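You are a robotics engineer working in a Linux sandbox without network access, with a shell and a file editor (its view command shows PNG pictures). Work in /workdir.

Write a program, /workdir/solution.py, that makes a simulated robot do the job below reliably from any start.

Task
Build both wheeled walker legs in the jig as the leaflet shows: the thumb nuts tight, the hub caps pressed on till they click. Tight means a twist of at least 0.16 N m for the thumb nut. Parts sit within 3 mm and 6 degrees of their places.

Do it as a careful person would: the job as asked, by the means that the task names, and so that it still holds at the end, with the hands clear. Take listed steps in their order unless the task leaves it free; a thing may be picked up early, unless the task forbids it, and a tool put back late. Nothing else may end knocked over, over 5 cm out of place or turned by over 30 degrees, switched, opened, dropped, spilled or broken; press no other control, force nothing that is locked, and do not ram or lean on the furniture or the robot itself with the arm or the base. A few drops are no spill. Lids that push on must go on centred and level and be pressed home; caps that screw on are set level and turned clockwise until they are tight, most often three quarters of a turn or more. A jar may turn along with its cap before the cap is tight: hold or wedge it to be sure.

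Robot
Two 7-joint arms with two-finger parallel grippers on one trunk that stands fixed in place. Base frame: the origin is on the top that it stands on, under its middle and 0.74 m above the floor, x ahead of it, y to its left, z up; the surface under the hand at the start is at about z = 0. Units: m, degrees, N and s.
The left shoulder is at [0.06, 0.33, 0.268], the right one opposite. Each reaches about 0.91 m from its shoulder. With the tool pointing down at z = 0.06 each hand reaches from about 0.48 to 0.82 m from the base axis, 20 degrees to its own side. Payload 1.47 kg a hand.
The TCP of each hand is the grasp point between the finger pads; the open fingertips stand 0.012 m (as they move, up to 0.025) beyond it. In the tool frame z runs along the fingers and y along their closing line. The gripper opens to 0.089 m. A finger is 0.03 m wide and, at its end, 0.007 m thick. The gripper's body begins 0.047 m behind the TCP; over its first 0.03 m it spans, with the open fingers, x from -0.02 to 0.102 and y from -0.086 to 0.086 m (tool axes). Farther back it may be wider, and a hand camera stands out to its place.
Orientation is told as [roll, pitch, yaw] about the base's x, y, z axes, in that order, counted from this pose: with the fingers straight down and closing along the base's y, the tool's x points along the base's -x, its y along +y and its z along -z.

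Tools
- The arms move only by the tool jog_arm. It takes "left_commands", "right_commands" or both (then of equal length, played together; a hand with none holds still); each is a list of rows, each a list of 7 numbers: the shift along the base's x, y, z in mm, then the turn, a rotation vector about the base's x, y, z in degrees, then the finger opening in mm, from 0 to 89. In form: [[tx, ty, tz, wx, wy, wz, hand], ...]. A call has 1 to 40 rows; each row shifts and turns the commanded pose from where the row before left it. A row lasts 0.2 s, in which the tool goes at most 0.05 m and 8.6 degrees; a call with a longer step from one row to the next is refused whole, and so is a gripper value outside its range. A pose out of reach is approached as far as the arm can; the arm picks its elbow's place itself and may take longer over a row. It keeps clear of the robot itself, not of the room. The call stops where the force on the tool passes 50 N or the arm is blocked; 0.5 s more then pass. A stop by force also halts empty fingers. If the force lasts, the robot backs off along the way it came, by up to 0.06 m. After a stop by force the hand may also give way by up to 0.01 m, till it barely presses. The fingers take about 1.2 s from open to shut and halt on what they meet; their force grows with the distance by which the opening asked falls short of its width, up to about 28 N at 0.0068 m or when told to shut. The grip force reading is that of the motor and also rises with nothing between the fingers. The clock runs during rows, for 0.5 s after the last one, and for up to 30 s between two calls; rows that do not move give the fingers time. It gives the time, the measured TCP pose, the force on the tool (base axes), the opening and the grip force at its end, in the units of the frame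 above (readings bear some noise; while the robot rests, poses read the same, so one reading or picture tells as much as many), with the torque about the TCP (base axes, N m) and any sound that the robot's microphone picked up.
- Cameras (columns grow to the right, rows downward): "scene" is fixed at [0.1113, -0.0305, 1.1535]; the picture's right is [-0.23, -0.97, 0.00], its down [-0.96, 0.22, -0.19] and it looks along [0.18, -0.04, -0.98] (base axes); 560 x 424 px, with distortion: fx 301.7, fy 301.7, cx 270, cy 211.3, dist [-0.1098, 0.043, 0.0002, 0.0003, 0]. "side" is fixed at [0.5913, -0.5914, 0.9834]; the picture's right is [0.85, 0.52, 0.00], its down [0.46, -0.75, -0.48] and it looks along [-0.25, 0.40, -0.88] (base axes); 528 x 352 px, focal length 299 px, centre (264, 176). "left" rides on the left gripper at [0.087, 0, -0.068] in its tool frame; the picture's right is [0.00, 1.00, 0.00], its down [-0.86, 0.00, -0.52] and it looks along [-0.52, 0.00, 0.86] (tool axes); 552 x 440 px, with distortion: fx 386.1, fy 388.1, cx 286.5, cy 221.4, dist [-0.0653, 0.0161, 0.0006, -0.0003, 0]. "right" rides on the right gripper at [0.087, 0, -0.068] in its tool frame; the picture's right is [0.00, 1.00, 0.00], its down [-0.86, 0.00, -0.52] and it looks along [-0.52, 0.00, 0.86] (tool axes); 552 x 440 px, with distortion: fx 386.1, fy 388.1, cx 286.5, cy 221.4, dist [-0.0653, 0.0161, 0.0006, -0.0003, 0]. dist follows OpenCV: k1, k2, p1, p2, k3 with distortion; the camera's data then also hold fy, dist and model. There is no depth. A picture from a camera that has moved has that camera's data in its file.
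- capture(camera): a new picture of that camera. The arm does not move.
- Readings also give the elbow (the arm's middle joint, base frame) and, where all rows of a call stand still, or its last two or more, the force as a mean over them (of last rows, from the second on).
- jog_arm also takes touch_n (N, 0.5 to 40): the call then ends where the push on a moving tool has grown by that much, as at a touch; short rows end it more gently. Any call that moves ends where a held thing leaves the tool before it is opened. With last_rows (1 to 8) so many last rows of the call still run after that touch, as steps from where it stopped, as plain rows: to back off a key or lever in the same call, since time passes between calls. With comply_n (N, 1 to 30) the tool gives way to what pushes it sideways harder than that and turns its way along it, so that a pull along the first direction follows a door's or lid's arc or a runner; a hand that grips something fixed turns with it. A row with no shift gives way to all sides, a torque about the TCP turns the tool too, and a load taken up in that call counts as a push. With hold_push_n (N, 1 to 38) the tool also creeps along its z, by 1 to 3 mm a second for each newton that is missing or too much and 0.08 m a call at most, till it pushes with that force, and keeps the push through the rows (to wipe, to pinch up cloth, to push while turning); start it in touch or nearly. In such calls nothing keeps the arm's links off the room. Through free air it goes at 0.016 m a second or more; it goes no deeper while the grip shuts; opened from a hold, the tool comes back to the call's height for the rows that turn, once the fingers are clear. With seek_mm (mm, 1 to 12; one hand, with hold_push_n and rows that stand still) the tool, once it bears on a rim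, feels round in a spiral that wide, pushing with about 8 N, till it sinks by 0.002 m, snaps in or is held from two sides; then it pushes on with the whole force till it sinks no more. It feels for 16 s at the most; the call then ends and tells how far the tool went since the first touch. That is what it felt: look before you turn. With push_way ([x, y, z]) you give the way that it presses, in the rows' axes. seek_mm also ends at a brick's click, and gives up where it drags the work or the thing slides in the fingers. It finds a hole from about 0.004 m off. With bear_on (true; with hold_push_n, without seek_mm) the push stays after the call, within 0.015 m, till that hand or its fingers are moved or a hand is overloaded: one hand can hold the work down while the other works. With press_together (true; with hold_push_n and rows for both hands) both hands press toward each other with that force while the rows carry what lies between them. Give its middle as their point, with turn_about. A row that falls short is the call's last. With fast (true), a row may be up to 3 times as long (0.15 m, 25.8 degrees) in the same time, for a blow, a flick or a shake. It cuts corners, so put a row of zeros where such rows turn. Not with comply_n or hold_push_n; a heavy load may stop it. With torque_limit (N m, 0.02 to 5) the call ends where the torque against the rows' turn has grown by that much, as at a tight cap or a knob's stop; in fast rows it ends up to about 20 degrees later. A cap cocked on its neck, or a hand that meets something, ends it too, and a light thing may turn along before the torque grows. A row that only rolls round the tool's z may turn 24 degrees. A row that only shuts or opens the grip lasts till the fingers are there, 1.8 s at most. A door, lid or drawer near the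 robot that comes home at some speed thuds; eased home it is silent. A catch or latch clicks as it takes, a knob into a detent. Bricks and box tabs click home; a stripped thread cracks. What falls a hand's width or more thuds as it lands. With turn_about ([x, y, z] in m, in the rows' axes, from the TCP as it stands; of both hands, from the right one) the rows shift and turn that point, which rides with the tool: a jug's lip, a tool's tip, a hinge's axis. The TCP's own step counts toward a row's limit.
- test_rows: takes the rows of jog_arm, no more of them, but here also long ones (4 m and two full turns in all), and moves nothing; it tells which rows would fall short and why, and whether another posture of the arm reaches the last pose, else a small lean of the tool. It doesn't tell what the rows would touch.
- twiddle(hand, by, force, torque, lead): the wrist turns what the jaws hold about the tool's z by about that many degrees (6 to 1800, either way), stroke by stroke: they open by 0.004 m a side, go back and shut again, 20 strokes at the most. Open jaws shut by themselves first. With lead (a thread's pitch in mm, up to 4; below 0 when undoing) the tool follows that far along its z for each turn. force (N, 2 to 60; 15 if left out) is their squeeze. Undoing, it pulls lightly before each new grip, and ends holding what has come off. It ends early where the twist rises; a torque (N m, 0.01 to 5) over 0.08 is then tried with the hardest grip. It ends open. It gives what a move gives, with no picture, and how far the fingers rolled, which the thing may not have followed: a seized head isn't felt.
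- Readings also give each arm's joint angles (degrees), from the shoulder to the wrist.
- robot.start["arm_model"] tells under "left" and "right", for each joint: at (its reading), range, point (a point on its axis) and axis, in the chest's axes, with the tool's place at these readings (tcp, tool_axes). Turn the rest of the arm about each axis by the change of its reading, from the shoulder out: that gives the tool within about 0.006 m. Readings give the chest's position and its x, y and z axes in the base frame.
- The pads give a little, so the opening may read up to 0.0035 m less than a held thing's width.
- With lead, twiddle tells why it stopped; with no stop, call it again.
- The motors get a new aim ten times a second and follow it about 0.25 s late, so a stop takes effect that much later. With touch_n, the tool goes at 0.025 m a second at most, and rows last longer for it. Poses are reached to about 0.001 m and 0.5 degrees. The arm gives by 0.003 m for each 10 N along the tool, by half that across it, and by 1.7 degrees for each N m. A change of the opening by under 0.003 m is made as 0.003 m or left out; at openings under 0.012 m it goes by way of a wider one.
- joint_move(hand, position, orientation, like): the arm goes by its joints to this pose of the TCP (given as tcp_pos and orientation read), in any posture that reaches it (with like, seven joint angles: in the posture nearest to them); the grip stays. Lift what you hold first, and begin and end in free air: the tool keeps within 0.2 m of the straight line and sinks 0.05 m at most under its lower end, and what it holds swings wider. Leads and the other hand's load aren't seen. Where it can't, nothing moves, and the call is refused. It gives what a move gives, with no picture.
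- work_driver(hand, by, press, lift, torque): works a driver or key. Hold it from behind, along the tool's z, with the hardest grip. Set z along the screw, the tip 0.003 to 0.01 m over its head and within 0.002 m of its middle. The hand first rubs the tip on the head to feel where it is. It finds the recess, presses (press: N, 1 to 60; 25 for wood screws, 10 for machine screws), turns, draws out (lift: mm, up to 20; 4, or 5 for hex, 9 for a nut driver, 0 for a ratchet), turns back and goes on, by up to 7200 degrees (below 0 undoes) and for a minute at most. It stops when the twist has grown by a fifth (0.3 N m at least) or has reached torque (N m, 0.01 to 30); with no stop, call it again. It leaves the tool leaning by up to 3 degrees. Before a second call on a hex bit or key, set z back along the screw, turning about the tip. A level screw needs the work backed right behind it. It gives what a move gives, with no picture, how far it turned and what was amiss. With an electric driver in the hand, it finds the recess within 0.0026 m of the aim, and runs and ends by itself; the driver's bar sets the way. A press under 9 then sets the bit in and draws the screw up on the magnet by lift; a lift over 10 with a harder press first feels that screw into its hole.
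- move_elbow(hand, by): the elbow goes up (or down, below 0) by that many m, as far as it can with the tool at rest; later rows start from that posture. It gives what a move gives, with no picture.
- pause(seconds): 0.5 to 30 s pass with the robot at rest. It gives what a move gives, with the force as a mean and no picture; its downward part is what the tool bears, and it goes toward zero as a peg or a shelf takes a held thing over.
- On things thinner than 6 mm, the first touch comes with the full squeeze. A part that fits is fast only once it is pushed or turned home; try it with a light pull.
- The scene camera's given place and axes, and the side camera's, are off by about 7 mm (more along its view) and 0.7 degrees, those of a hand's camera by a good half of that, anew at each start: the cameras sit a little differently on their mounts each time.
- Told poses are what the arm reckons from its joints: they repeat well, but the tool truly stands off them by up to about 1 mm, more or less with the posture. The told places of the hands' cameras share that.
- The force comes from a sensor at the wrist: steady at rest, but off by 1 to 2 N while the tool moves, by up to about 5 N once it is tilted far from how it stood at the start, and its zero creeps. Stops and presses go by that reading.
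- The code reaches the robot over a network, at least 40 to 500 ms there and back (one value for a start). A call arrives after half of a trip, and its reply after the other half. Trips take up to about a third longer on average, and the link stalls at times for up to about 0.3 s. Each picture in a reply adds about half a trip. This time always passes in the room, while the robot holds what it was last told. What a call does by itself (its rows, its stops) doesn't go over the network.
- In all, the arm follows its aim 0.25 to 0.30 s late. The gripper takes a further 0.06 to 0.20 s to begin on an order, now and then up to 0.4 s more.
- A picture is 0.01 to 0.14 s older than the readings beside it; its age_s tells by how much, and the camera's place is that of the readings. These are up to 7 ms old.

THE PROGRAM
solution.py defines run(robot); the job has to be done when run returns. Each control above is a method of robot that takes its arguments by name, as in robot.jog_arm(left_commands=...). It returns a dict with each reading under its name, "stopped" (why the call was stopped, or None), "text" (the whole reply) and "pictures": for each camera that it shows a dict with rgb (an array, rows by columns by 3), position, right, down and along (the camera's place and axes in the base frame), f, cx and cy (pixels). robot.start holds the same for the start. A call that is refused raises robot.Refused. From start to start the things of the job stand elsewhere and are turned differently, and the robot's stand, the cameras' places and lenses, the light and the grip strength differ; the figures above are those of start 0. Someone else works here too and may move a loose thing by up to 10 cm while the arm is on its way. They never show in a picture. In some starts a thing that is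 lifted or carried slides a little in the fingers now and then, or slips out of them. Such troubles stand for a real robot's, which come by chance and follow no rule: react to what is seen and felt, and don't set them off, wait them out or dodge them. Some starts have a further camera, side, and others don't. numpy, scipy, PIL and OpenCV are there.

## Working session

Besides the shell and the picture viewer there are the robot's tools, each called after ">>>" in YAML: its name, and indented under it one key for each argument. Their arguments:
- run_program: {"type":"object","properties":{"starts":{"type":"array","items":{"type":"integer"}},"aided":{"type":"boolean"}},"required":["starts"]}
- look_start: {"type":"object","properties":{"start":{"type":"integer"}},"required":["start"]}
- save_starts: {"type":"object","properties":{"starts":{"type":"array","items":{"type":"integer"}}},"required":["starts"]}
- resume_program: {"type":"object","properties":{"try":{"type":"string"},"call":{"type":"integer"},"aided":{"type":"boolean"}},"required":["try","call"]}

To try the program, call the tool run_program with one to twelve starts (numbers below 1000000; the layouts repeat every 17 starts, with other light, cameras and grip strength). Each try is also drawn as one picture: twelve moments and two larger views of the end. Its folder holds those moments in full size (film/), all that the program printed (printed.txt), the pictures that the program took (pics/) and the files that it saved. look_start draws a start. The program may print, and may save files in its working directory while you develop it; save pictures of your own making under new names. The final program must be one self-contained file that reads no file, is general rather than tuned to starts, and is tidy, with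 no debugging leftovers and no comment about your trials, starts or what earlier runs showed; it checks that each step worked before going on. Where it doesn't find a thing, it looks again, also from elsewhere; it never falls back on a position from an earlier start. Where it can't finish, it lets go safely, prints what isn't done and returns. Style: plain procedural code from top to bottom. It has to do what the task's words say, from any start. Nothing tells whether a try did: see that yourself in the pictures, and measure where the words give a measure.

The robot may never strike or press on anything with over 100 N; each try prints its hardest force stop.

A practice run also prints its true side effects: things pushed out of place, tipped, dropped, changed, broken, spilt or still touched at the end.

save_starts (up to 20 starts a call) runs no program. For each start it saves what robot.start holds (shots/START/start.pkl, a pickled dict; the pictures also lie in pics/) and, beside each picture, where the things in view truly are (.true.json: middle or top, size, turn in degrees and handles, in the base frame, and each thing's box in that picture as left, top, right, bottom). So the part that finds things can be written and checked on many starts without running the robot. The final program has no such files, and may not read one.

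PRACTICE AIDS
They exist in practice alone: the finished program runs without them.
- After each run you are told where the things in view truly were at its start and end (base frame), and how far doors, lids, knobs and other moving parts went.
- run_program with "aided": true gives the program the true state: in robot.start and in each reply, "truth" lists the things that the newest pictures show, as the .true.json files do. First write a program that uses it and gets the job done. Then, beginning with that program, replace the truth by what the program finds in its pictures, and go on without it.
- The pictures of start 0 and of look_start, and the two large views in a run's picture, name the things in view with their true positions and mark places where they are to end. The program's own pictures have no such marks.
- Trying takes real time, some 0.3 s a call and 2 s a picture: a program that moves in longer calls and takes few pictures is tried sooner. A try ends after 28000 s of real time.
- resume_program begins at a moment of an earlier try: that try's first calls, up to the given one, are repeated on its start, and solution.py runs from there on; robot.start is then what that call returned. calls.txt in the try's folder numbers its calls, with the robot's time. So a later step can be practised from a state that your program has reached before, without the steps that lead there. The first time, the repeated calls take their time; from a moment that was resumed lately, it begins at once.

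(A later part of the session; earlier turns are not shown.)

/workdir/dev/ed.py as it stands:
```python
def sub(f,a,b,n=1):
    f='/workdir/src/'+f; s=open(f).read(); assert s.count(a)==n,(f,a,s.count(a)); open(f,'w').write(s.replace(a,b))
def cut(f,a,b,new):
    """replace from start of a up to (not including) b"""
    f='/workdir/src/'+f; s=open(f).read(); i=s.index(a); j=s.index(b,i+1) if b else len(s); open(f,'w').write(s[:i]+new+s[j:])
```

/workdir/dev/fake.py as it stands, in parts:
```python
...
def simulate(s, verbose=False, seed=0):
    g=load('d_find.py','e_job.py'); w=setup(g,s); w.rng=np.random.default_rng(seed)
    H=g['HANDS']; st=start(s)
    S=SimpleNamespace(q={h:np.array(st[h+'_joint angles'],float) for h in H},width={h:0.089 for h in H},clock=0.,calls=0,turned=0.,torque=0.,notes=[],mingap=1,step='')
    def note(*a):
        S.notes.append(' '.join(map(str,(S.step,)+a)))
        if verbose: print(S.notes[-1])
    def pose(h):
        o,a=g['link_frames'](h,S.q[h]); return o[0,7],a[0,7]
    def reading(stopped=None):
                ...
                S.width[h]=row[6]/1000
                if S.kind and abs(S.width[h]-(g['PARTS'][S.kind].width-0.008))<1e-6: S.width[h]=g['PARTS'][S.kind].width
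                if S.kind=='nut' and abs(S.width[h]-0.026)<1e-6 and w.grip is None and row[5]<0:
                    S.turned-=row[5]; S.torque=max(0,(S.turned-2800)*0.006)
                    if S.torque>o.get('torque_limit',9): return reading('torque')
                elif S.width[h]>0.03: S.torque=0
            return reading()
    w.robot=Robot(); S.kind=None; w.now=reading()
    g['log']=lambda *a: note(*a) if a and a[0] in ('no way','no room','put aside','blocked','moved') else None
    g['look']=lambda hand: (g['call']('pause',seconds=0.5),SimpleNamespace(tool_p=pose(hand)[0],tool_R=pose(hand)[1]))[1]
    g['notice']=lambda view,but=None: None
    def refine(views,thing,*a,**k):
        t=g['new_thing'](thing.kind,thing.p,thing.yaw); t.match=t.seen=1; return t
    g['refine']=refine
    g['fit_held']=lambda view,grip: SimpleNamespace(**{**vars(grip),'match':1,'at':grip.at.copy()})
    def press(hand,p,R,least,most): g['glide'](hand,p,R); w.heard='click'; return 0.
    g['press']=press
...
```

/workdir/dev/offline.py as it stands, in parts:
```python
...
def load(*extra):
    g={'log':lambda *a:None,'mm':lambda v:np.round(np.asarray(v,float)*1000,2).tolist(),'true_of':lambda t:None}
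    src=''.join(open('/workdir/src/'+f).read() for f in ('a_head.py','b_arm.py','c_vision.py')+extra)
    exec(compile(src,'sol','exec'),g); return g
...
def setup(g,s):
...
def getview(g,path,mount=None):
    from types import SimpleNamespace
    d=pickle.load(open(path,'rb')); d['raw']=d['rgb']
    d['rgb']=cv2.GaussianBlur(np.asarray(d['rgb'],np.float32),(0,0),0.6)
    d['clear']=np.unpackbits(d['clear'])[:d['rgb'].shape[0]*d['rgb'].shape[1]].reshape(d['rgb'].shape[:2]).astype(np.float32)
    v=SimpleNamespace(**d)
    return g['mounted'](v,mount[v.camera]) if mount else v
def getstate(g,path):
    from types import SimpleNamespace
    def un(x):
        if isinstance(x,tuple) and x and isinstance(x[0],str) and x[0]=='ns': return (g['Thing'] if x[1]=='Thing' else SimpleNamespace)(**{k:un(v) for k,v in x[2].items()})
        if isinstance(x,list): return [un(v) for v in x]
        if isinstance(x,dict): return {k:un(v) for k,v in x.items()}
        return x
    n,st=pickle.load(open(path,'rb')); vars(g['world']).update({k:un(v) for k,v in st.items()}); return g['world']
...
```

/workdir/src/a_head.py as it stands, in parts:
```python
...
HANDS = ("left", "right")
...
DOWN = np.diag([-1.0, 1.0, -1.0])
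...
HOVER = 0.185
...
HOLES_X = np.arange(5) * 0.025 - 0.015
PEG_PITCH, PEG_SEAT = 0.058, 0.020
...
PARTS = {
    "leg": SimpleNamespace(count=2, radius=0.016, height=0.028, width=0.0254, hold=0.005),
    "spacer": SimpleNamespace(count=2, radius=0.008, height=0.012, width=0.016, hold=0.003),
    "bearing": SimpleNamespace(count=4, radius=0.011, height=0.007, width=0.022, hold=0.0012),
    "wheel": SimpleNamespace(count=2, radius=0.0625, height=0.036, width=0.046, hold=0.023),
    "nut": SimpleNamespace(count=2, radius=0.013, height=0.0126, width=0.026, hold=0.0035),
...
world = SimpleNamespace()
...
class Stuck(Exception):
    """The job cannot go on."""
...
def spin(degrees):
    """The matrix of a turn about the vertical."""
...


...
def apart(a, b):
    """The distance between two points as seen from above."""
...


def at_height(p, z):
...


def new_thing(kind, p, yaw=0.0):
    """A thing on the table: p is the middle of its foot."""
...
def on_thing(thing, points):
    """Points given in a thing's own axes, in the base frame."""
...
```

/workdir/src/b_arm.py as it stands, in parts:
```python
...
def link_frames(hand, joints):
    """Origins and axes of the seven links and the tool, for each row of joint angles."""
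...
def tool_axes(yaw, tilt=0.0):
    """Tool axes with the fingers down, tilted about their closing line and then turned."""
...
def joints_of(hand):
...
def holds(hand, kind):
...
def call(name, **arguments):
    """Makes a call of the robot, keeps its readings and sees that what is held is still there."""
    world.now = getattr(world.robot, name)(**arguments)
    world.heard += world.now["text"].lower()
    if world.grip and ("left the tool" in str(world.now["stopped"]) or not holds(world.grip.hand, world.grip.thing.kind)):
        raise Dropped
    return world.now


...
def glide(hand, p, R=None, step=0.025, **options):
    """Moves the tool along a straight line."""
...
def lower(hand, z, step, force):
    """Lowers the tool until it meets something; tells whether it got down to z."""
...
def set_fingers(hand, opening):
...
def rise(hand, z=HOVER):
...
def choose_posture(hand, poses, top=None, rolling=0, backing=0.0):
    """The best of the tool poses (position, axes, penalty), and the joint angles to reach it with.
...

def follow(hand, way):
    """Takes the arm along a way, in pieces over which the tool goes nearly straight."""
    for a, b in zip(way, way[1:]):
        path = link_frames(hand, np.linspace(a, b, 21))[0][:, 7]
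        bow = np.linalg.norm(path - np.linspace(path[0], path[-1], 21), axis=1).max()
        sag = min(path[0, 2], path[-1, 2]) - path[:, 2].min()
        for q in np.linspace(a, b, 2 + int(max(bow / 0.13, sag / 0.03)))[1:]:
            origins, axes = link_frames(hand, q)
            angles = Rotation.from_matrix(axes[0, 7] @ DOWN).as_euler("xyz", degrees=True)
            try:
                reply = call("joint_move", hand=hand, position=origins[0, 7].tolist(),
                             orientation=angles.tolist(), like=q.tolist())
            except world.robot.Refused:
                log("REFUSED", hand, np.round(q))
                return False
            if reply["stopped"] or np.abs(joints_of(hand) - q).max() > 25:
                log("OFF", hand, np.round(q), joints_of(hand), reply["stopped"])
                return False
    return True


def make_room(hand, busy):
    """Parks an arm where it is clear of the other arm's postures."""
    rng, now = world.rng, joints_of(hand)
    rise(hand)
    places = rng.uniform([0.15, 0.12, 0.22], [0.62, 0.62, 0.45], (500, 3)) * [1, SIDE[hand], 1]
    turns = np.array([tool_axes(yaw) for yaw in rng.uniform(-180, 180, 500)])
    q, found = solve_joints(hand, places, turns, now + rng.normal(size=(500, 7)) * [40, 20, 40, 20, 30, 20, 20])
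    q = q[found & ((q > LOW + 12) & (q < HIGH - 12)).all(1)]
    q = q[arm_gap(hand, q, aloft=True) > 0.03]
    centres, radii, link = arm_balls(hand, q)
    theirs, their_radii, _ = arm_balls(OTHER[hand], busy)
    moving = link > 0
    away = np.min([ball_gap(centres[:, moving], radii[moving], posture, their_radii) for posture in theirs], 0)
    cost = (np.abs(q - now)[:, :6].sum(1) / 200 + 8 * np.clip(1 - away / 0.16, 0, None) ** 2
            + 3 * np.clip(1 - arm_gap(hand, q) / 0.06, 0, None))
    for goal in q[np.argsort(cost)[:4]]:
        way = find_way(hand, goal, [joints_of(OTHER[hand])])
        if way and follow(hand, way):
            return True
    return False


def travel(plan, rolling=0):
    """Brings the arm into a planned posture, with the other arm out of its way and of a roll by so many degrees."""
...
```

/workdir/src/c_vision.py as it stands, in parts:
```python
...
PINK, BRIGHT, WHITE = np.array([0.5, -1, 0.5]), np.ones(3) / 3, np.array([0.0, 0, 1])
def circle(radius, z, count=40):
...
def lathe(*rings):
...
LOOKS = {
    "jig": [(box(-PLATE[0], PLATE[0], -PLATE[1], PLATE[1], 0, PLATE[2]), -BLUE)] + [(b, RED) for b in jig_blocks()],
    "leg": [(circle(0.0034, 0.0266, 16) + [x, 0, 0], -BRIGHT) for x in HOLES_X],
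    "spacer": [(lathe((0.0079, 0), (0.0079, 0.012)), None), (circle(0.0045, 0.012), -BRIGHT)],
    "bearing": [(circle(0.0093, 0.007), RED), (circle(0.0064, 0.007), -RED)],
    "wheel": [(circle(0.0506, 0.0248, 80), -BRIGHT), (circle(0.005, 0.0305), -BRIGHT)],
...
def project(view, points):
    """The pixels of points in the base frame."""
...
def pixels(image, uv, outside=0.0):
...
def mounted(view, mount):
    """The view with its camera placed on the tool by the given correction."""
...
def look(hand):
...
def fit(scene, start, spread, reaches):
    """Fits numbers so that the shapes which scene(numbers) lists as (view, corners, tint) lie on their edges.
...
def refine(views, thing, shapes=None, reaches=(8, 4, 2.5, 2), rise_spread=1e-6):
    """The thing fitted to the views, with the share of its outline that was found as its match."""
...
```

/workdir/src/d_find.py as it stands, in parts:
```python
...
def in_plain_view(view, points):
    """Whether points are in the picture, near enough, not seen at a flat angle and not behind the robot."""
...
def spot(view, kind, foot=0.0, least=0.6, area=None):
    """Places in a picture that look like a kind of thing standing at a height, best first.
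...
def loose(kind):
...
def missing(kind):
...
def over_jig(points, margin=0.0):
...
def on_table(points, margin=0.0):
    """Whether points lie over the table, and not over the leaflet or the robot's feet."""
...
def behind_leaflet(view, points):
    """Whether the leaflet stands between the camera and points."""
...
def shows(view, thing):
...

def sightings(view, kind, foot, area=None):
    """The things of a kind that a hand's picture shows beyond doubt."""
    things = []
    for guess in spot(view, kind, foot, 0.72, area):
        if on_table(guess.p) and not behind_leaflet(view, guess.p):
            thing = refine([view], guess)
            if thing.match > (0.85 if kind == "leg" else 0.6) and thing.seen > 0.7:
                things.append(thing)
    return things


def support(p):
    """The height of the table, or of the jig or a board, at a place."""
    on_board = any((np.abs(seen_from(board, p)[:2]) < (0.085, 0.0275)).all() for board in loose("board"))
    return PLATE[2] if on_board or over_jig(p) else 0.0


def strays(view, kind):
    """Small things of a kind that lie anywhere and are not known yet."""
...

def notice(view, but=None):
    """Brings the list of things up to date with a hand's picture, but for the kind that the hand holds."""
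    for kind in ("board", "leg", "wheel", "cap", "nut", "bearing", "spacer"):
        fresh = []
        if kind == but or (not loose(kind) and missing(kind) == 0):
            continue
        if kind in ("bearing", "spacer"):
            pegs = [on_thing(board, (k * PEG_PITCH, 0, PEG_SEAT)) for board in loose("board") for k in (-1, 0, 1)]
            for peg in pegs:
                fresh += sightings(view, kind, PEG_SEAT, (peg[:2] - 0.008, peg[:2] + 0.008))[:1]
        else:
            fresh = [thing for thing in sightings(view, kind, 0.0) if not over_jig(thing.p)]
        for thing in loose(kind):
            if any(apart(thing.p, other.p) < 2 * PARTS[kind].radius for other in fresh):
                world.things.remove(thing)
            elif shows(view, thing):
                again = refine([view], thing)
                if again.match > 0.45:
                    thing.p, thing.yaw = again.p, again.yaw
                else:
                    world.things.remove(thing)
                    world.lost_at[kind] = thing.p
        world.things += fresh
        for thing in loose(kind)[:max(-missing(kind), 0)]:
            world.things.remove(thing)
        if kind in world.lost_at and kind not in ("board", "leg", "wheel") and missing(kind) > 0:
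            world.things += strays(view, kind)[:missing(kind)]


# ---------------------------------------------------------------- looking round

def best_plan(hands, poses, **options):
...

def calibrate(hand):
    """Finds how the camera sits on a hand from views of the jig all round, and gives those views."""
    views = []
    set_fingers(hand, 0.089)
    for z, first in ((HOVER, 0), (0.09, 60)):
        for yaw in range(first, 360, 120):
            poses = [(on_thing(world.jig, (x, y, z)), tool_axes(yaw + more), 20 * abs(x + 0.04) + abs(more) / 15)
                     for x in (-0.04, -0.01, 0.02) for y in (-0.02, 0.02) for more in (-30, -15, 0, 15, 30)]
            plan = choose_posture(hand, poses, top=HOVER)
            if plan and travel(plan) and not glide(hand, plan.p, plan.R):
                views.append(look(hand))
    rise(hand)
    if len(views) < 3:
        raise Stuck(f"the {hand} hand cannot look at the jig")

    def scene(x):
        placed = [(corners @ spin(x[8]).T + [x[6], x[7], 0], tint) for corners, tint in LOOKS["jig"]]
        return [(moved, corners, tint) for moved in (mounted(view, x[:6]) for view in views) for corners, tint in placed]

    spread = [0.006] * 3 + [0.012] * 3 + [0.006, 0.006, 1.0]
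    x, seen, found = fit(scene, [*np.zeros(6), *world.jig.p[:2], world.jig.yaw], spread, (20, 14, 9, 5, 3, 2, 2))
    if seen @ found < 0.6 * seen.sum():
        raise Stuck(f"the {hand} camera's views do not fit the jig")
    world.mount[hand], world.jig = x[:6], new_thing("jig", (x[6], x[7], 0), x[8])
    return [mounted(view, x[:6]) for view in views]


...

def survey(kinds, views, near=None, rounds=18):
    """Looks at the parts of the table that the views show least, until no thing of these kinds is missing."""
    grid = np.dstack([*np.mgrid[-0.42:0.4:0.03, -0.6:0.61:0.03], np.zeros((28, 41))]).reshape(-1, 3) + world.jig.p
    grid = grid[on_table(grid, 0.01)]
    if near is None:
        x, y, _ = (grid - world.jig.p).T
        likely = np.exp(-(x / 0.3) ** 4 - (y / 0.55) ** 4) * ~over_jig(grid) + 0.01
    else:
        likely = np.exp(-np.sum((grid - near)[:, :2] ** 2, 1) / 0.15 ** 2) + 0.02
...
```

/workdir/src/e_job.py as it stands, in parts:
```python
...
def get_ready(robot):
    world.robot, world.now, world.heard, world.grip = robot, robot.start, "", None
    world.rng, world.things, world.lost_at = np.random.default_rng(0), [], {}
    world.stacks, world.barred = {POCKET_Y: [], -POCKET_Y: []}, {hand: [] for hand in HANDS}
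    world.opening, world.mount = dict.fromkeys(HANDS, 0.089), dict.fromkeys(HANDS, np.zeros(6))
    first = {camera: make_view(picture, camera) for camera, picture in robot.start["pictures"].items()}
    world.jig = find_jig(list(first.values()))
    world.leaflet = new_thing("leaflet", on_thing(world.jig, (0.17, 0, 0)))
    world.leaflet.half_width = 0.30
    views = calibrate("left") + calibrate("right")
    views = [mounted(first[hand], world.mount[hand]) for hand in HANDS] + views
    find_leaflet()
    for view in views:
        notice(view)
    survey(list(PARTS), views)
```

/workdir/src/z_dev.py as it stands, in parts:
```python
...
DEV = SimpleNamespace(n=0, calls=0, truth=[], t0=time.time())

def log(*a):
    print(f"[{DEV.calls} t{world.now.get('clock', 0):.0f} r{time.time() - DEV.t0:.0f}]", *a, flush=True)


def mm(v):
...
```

View /workdir/pics/m0.png

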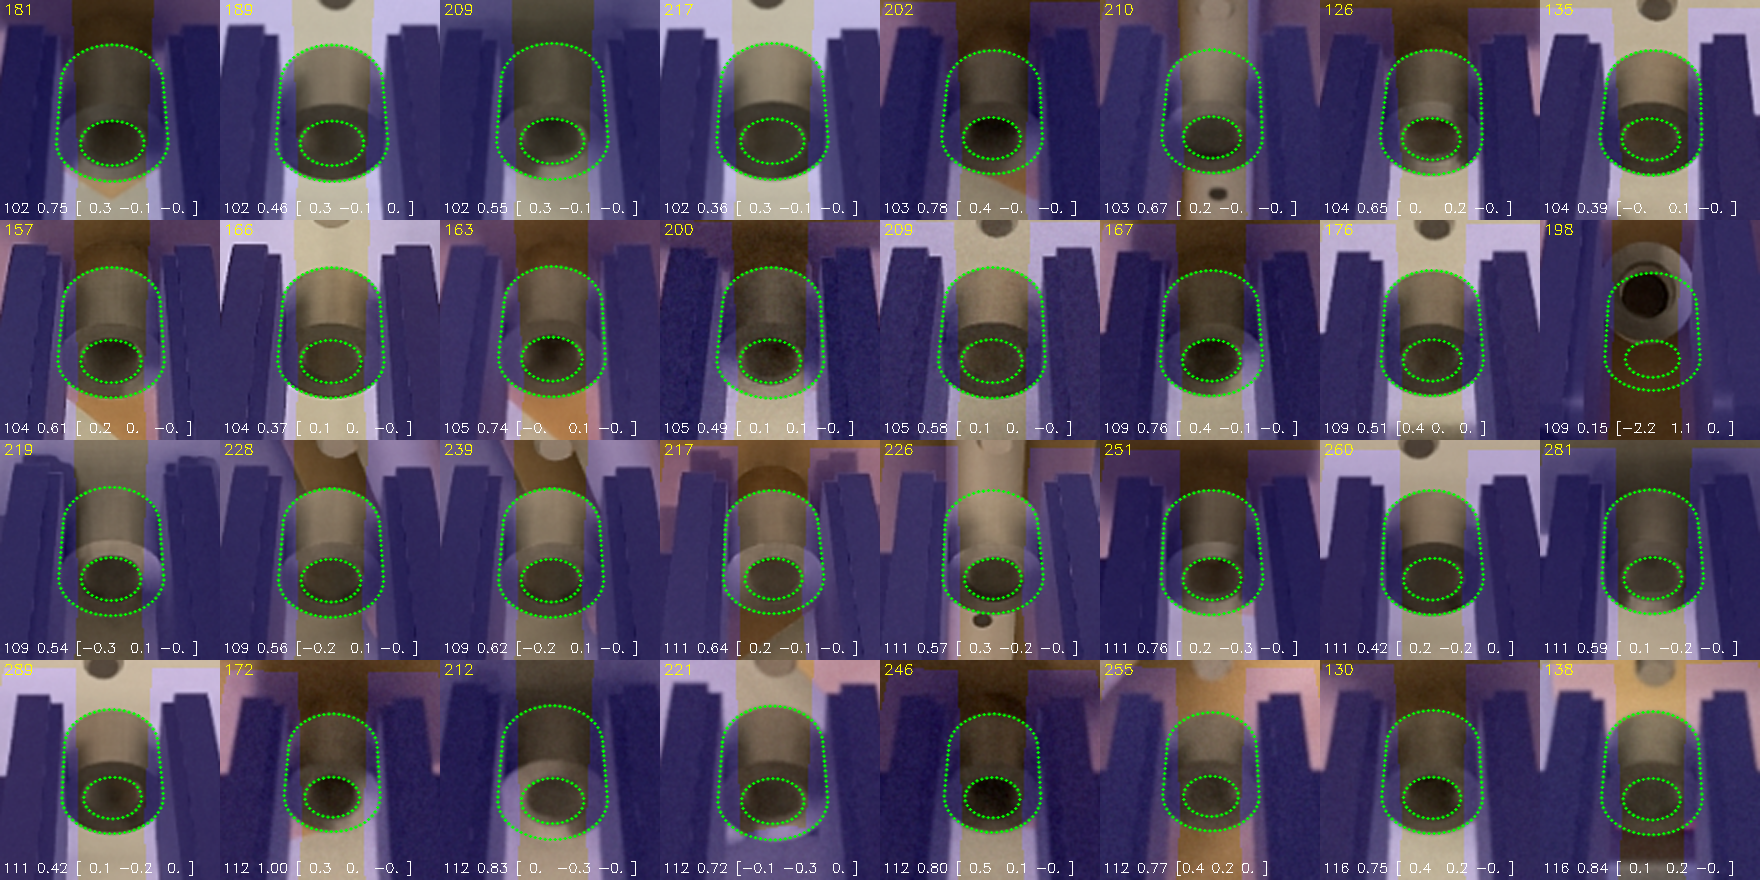

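```bash
cd /workdir/dev; cat > e1.py <<'EOF'
from ed import *
# ---- dev log to file
sub('z_dev.py','''    print(f"[{DEV.calls} t{world.now.get('clock', 0):.0f} r{time.time() - DEV.t0:.0f}]", *a, flush=True)''',
'''    with open('log.txt', 'a') as f:
        print(f"[{DEV.calls} t{world.now.get('clock', 0):.0f} r{time.time() - DEV.t0:.0f}]", *a, file=f)''')
# ---- heard
sub('b_arm.py','''world.heard += world.now["text"].lower()''','''world.heard += str(world.now.get("heard") or "")''')
# ---- swing
cut('b_arm.py','def follow(hand, way):','def make_room(','''def swing(hand, a, b):
    """Takes the arm by its joints from one posture to another, in halves where the robot refuses the whole."""
    origins, axes = link_frames(hand, b)
    angles = Rotation.from_matrix(axes[0, 7] @ DOWN).as_euler("xyz", degrees=True)
    try:
        reply = call("joint_move", hand=hand, position=origins[0, 7].tolist(), orientation=angles.tolist(),
                     like=b.tolist())
    except world.robot.Refused:
        log("REFUSED", hand, np.round(a), np.round(b))
        return np.abs(b - a).max() > 12 and swing(hand, a, (a + b) / 2) and swing(hand, (a + b) / 2, b)
    log("OFF", hand, np.round(b), joints_of(hand), reply["stopped"], when=reply["stopped"] or np.abs(joints_of(hand) - b).max() > 15)
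    return not reply["stopped"] and np.abs(joints_of(hand) - b).max() < 25


def follow(hand, way):
    """Takes the arm along a way, in pieces over which the tool goes nearly straight."""
    for a, b in zip(way, way[1:]):
        path = link_frames(hand, np.linspace(a, b, 21))[0][:, 7]
        bow = np.linalg.norm(path - np.linspace(path[0], path[-1], 21), axis=1).max()
        sag = min(path[0, 2], path[-1, 2]) - path[:, 2].min()
        stops = np.linspace(a, b, 2 + int(max(bow / 0.13, sag / 0.03)))
        if not all(swing(hand, *piece) for piece in zip(stops, stops[1:])):
            return False
    return True


''')
sub('z_dev.py','def log(*a):\n    with','def log(*a, when=True):\n    if not when:\n        return\n    with')
# ---- spacer look
sub('c_vision.py','''    "spacer": [(lathe((0.0079, 0), (0.0079, 0.012)), None), (circle(0.0045, 0.012), -BRIGHT)],''',
'''    "spacer": [(lathe((0.0079, 0), (0.0079, 0.012)), None), (circle(0.0079, 0.012), None),
               (circle(0.0045, 0.012), -BRIGHT)],''')
# ---- sightings / notice
cut('d_find.py','def sightings(','def support(','''def leg_agrees(view, leg, stations_needed):
    """Whether a leg's tube is plain next to the axle and has its holes beyond, which only holds one way round."""
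    stations = [[(x + along, 0, 0.0266) for along in (-0.007, 0, 0.007)] for x in (-0.065, -0.040, *HOLES_X)]
    points = on_thing(leg, stations)
    before, at, after = np.log(pixels(view.rgb, project(view, points)) + 4).mean(2).T
    seen, dark = in_plain_view(view, points).all(1), np.minimum(before, after) - at
    rough = np.sum((np.abs(before - after) + np.maximum(dark, 0))[:2][seen[:2]])
    return seen[:stations_needed].all() and rough < 0.4 and (dark[2:][seen[2:]] > 0.3).all()


def still_there(view, fitted):
    return fitted.match > 0.45 and (fitted.kind != "leg" or leg_agrees(view, fitted, 0))


def sightings(view, kind, foot, area=None):
    """The things of a kind that a hand's picture shows beyond doubt."""
    things = []
    for guess in spot(view, kind, foot, 0.6 if kind == "leg" else 0.72, area):
        if not on_table(guess.p) or behind_leaflet(view, guess.p):
            continue
        if kind == "leg":
            turned = new_thing(kind, on_thing(guess, (2 * HOLES_X[2], 0, 0)), guess.yaw + 180)
            fits = [refine([view], way) for way in (guess, turned)]
            fits = [leg for leg in fits if leg.match > 0.8 and leg_agrees(view, leg, 5)]
        else:
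            fits = [refine([view], guess)]
        things += [thing for thing in fits if thing.match > (0.7 if kind == "spacer" else 0.6) and thing.seen > 0.55
                   and all(apart(thing.p, other.p) > 0.01 for other in things)][:1]
    return things


''')
cut('d_find.py','def notice(','# ---------------------------------------------------------------- looking round','''def forget(thing):
    world.things.remove(thing)
    world.lost_at[thing.kind] = thing.p


def notice(view, but=None):
    """Brings the list of things up to date with a hand's picture, but for the kind that the hand holds."""
    for kind in ("board", "leg", "wheel", "cap", "nut", "bearing", "spacer"):
        if kind == but or (not loose(kind) and missing(kind) == 0):
            continue
        if kind in ("bearing", "spacer"):
            pegs = [on_thing(board, (k * PEG_PITCH, 0, PEG_SEAT)) for board in loose("board") for k in (-1, 0, 1)]
            fresh = [thing for peg in pegs
                     for thing in sightings(view, kind, PEG_SEAT, (peg[:2] - 0.008, peg[:2] + 0.008))[:1]]
        else:
            fresh = [thing for thing in sightings(view, kind, 0.0) if not over_jig(thing.p)]
        alike = loose("bearing") if kind == "spacer" else []
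        fresh, unseen = [thing for thing in fresh if all(apart(thing.p, other.p) > 0.01 for other in alike)], []
        for thing in loose(kind):
            world.things.remove(thing)
            if any(apart(thing.p, other.p) < 1.8 * PARTS[kind].radius for other in fresh + alike):
                continue
            if not shows(view, thing):
                unseen.append(thing)
            elif still_there(view, again := refine([view], thing)):
                fresh.append(again)
            else:
                world.lost_at[kind] = thing.p
        unseen.sort(key=lambda thing: -min((apart(thing.p, other.p) for other in fresh), default=0))
        world.things += (sorted(fresh, key=lambda thing: -thing.match) + unseen)[:missing(kind)]
        if kind in world.lost_at and kind not in ("board", "leg", "wheel") and missing(kind) > 0:
            world.things += strays(view, kind)[:missing(kind)]


''')
# ---- calibration, leaflet
cut('d_find.py','def calibrate(hand):','def survey(','''def tour(hand):
    """Views of the jig from all round: high ones from well to the side of it, and low ones."""
    views = []
    set_fingers(hand, 0.089)
    for z, yaw, aside in ((HOVER, 0, 0.11), (HOVER, 90, -0.11), (HOVER, 180, 0.11), (HOVER, 270, -0.11),
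                          (0.09, 300, 0), (0.09, 180, 0), (0.09, 60, 0)):
        poses = [(on_thing(world.jig, (x, y, z)) + tool_axes(yaw + more)[:, 1] * aside * share, tool_axes(yaw + more),
                  20 * abs(x + 0.04) + abs(more) / 15 + 6 * (1 - share))
                 for x in (-0.04, -0.01, 0.02) for y in (-0.02, 0.02) for more in range(-30, 31, 15)
                 for share in (1, 0.6)]
        plan = choose_posture(hand, poses, top=HOVER)
        if plan and travel(plan) and not glide(hand, plan.p, plan.R, step=0.012):
            views.append(look(hand))
    rise(hand)
    if len(views) < 3:
        raise Stuck(f"the {hand} hand cannot look at the jig")
    return views


def calibrate(views):
    """Finds how each camera sits on its hand and where the jig stands, which each arm reckons a little differently."""
    def scene(x):
        own, shapes = dict(zip(HANDS, x[:16].reshape(2, 8))), []
        for view in views:
            moved, place = mounted(view, own[view.camera][:6]), at_height(own[view.camera][6:], 0)
            shapes += [(moved, corners @ spin(x[16]).T + place, tint) for corners, tint in LOOKS["jig"]]
        return shapes

    start = 2 * [*np.zeros(6), *world.jig.p[:2]] + [world.jig.yaw]
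    x, seen, found = fit(scene, start, 2 * ([0.006] * 3 + [0.012] * 3 + [0.006] * 2) + [1.0], (20, 14, 9, 5, 3, 2, 2))
    log("calibrated", mm(x[6:8]), mm(x[14:16]), round(x[16], 2), round(seen @ found / seen.sum(), 2), len(views))
    if seen @ found < 0.6 * seen.sum():
        raise Stuck("the cameras' views do not fit the jig")
    world.mount = {"left": x[:6], "right": x[8:14]}
    world.jig = new_thing("jig", at_height((x[6:8] + x[14:16]) / 2, 0), x[16])


def find_leaflet():
    """Looks at the leaflet behind the jig, which until then counts as wide enough to cover any place of it."""
    middle = on_thing(world.leaflet, (0.1, 0, 0.13))
    for _ in range(3):
        poses = []
        for p in on_thing(world.jig, world.rng.uniform([-0.15, -0.15, 0.26], [0.0, 0.15, 0.42], (60, 3))):
            x, y, z = middle - p
            R = tool_axes(np.degrees(np.arctan2(y, x)), 24 - np.degrees(np.arctan2(np.hypot(x, y), -z)))
            poses.append((p, R, 10 * abs(y) + 30 * max(0.4 - np.hypot(x, z), 0)))
        plan = best_plan(HANDS, poses)
        if plan and travel(plan):
            view = look(plan.hand)
            guesses = [new_thing("leaflet", on_thing(world.jig, (x, y, 0)))
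                       for x in (0.175, 0.195) for y in np.arange(-0.1, 0.11, 0.02)]
            leaflet = max((refine([view], guess, reaches=(14, 8, 4, 2.5)) for guess in guesses),
                          key=lambda fitted: fitted.match * fitted.seen)
            log("leaflet", mm(leaflet.p), round(leaflet.yaw, 1), round(leaflet.match, 2), round(leaflet.seen, 2))
            if leaflet.match * leaflet.seen > 0.66:
                world.leaflet, leaflet.half_width = leaflet, 0.222
                return


''')
sub('e_job.py','''    views = calibrate("left") + calibrate("right")
    views = [mounted(first[hand], world.mount[hand]) for hand in HANDS] + views
''','''    views = tour("left") + tour("right")
    calibrate(views)
    views = [mounted(view, world.mount[view.camera]) for view in [first[hand] for hand in HANDS] + views]
''')
EOF
python3 e1.py; sed -i "s/g={'log':lambda \*a:None/g={'log':lambda *a,**k:None/" offline.py; sed -i "s/g\['log'\]=lambda \*a: note/g['log']=lambda *a,**k: note/" fake.py
cat > t35.py <<'EOF'
from offline import *
import glob,re
g=load('d_find.py','e_job.py')
globals().update({k:g[k] for k in ('on_thing','HOLES_X','pixels','project','in_plain_view','new_thing','refine','leg_agrees')})
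for d in sorted(glob.glob('/workdir/runs/013_*')):
    s=int(d[-3:]); w=setup(g,s%17); L=w.leaflet; getstate(g,d+'/state_0.pkl')
    for n in [int(m) for m in re.findall(r'\[(\d+) t\d+ r\d+\] leaflet',open(d+'/printed.txt').read())]:
        v=getview(g,f'{d}/view_{n:04d}.pkl',w.mount)
        F=[refine([v],new_thing('leaflet',on_thing(w.jig,(x,y,0))),reaches=(14,8,4,2.5)) for x in (0.175,0.195) for y in np.arange(-0.1,0.11,0.02)]
        b=max(F,key=lambda f:f.match*f.seen)
        print(s,n,(b.p-L.p)*1000,round(b.yaw-L.yaw,1),round(b.match*b.seen,2),'rival',round(max([f.match*f.seen for f in F if g['apart'](f.p,L.p)>0.012]+[0]),2))
out={k:[] for k in('true','flip','s+','s-')}
for d in sorted(glob.glob('/workdir/runs/013_*')):
    w=getstate(g,d+'/state_0.pkl')
    for f in sorted(glob.glob(d+'/view_*.pkl')):
        if int(f[-8:-4])>260: break
        v=getview(g,f,w.mount)
        for t in v.truth:
            if t['name']=='walker leg' and t['foot_top_z'][0]==0 and t['tilt']==0:
                a=refine([v],new_thing('leg',[*t['centre'][:2],0],t['yaw']+90))
                if a.match<0.6 or a.seen<0.35: continue
                for k,h in (('true',a),('flip',new_thing('leg',on_thing(a,(0.07,0,0)),a.yaw+180)),('s+',new_thing('leg',on_thing(a,(0.025,0,0)),a.yaw)),('s-',new_thing('leg',on_thing(a,(-0.025,0,0)),a.yaw))):
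                    out[k].append((leg_agrees(v,h,0),leg_agrees(v,h,5),v.tool_p[2]<0.15))
                if not out['true'][-1][0]: print('refuted',f,v.tool_p,a.match,a.seen)
for k,o in out.items():
    o=np.array(o,float)
    for low in (0,1): print(k,'low' if low else 'high',(o[:,2]==low).sum(),o[o[:,2]==low,:2].sum(0))
EOF
python3 t35.py
```

```text
102 59 [ 0.069 -1.515  0.   ] 0.3 0.97 rival 0.56
102 62 [ 0.657 -1.718  0.   ] 0.3 0.96 rival 0.57
103 58 [ 1.249 -1.232  0.   ] -0.1 0.88 rival 0.54
103 61 [ 1.339 -1.038  0.   ] -0.1 0.86 rival 0.56
104 58 [ 3.197 -0.033  0.   ] -0.2 0.72 rival 0.53
105 58 [ 1.032 -1.666  0.   ] -0.8 0.93 rival 0.55
105 61 [ 1.077 -2.059  0.   ] -0.8 0.92 rival 0.55
107 58 [1.215 2.836 0.   ] -1.0 0.89 rival 0.55
107 61 [1.193 2.623 0.   ] -1.0 0.82 rival 0.52
108 60 [1.948 0.696 0.   ] 0.7 0.75 rival 0.55
108 63 [3.275 0.436 0.   ] 0.6 0.8 rival 0.57
109 58 [0.557 3.698 0.   ] 0.1 0.92 rival 0.56
109 61 [1.277 3.715 0.   ] 0.0 0.92 rival 0.56
111 58 [1.66  2.481 0.   ] -0.1 0.89 rival 0.56
112 59 [ 2.71  -3.906  0.   ] 0.4 0.72 rival 0.51
112 62 [ 1.922 -4.791  0.   ] 0.4 0.78 rival 0.48
113 58 [1.953 4.201 0.   ] -0.8 0.92 rival 0.55
113 61 [1.576 4.401 0.   ] -0.8 0.91 rival 0.54
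115 58 [1.099 3.152 0.   ] -0.2 0.9 rival 0.58
115 61 [0.863 3.023 0.   ] -0.2 0.89 rival 0.58
116 58 [0.534 3.001 0.   ] -0.8 0.9 rival 0.53
116 61 [0.938 3.167 0.   ] -0.8 0.89 rival 0.52
refuted /workdir/runs/013_start108/view_0069.pkl [ 0.28 -0.47  0.29] 1.0 1.0
refuted /workdir/runs/013_start112/view_0012.pkl [0.208 0.069 0.185] 1.0 0.4
refuted /workdir/runs/013_start113/view_0040.pkl [ 0.299 -0.031  0.185] 0.813953488372093 0.5375
true high 199 [196. 111.]
true low 86 [86. 31.]
flip high 199 [106.   0.]
flip low 86 [72.  0.]
s+ high 199 [15.  0.]
s+ low 86 [4. 0.]
s- high 199 [55.  0.]
s- low 86 [48.  0.]
```

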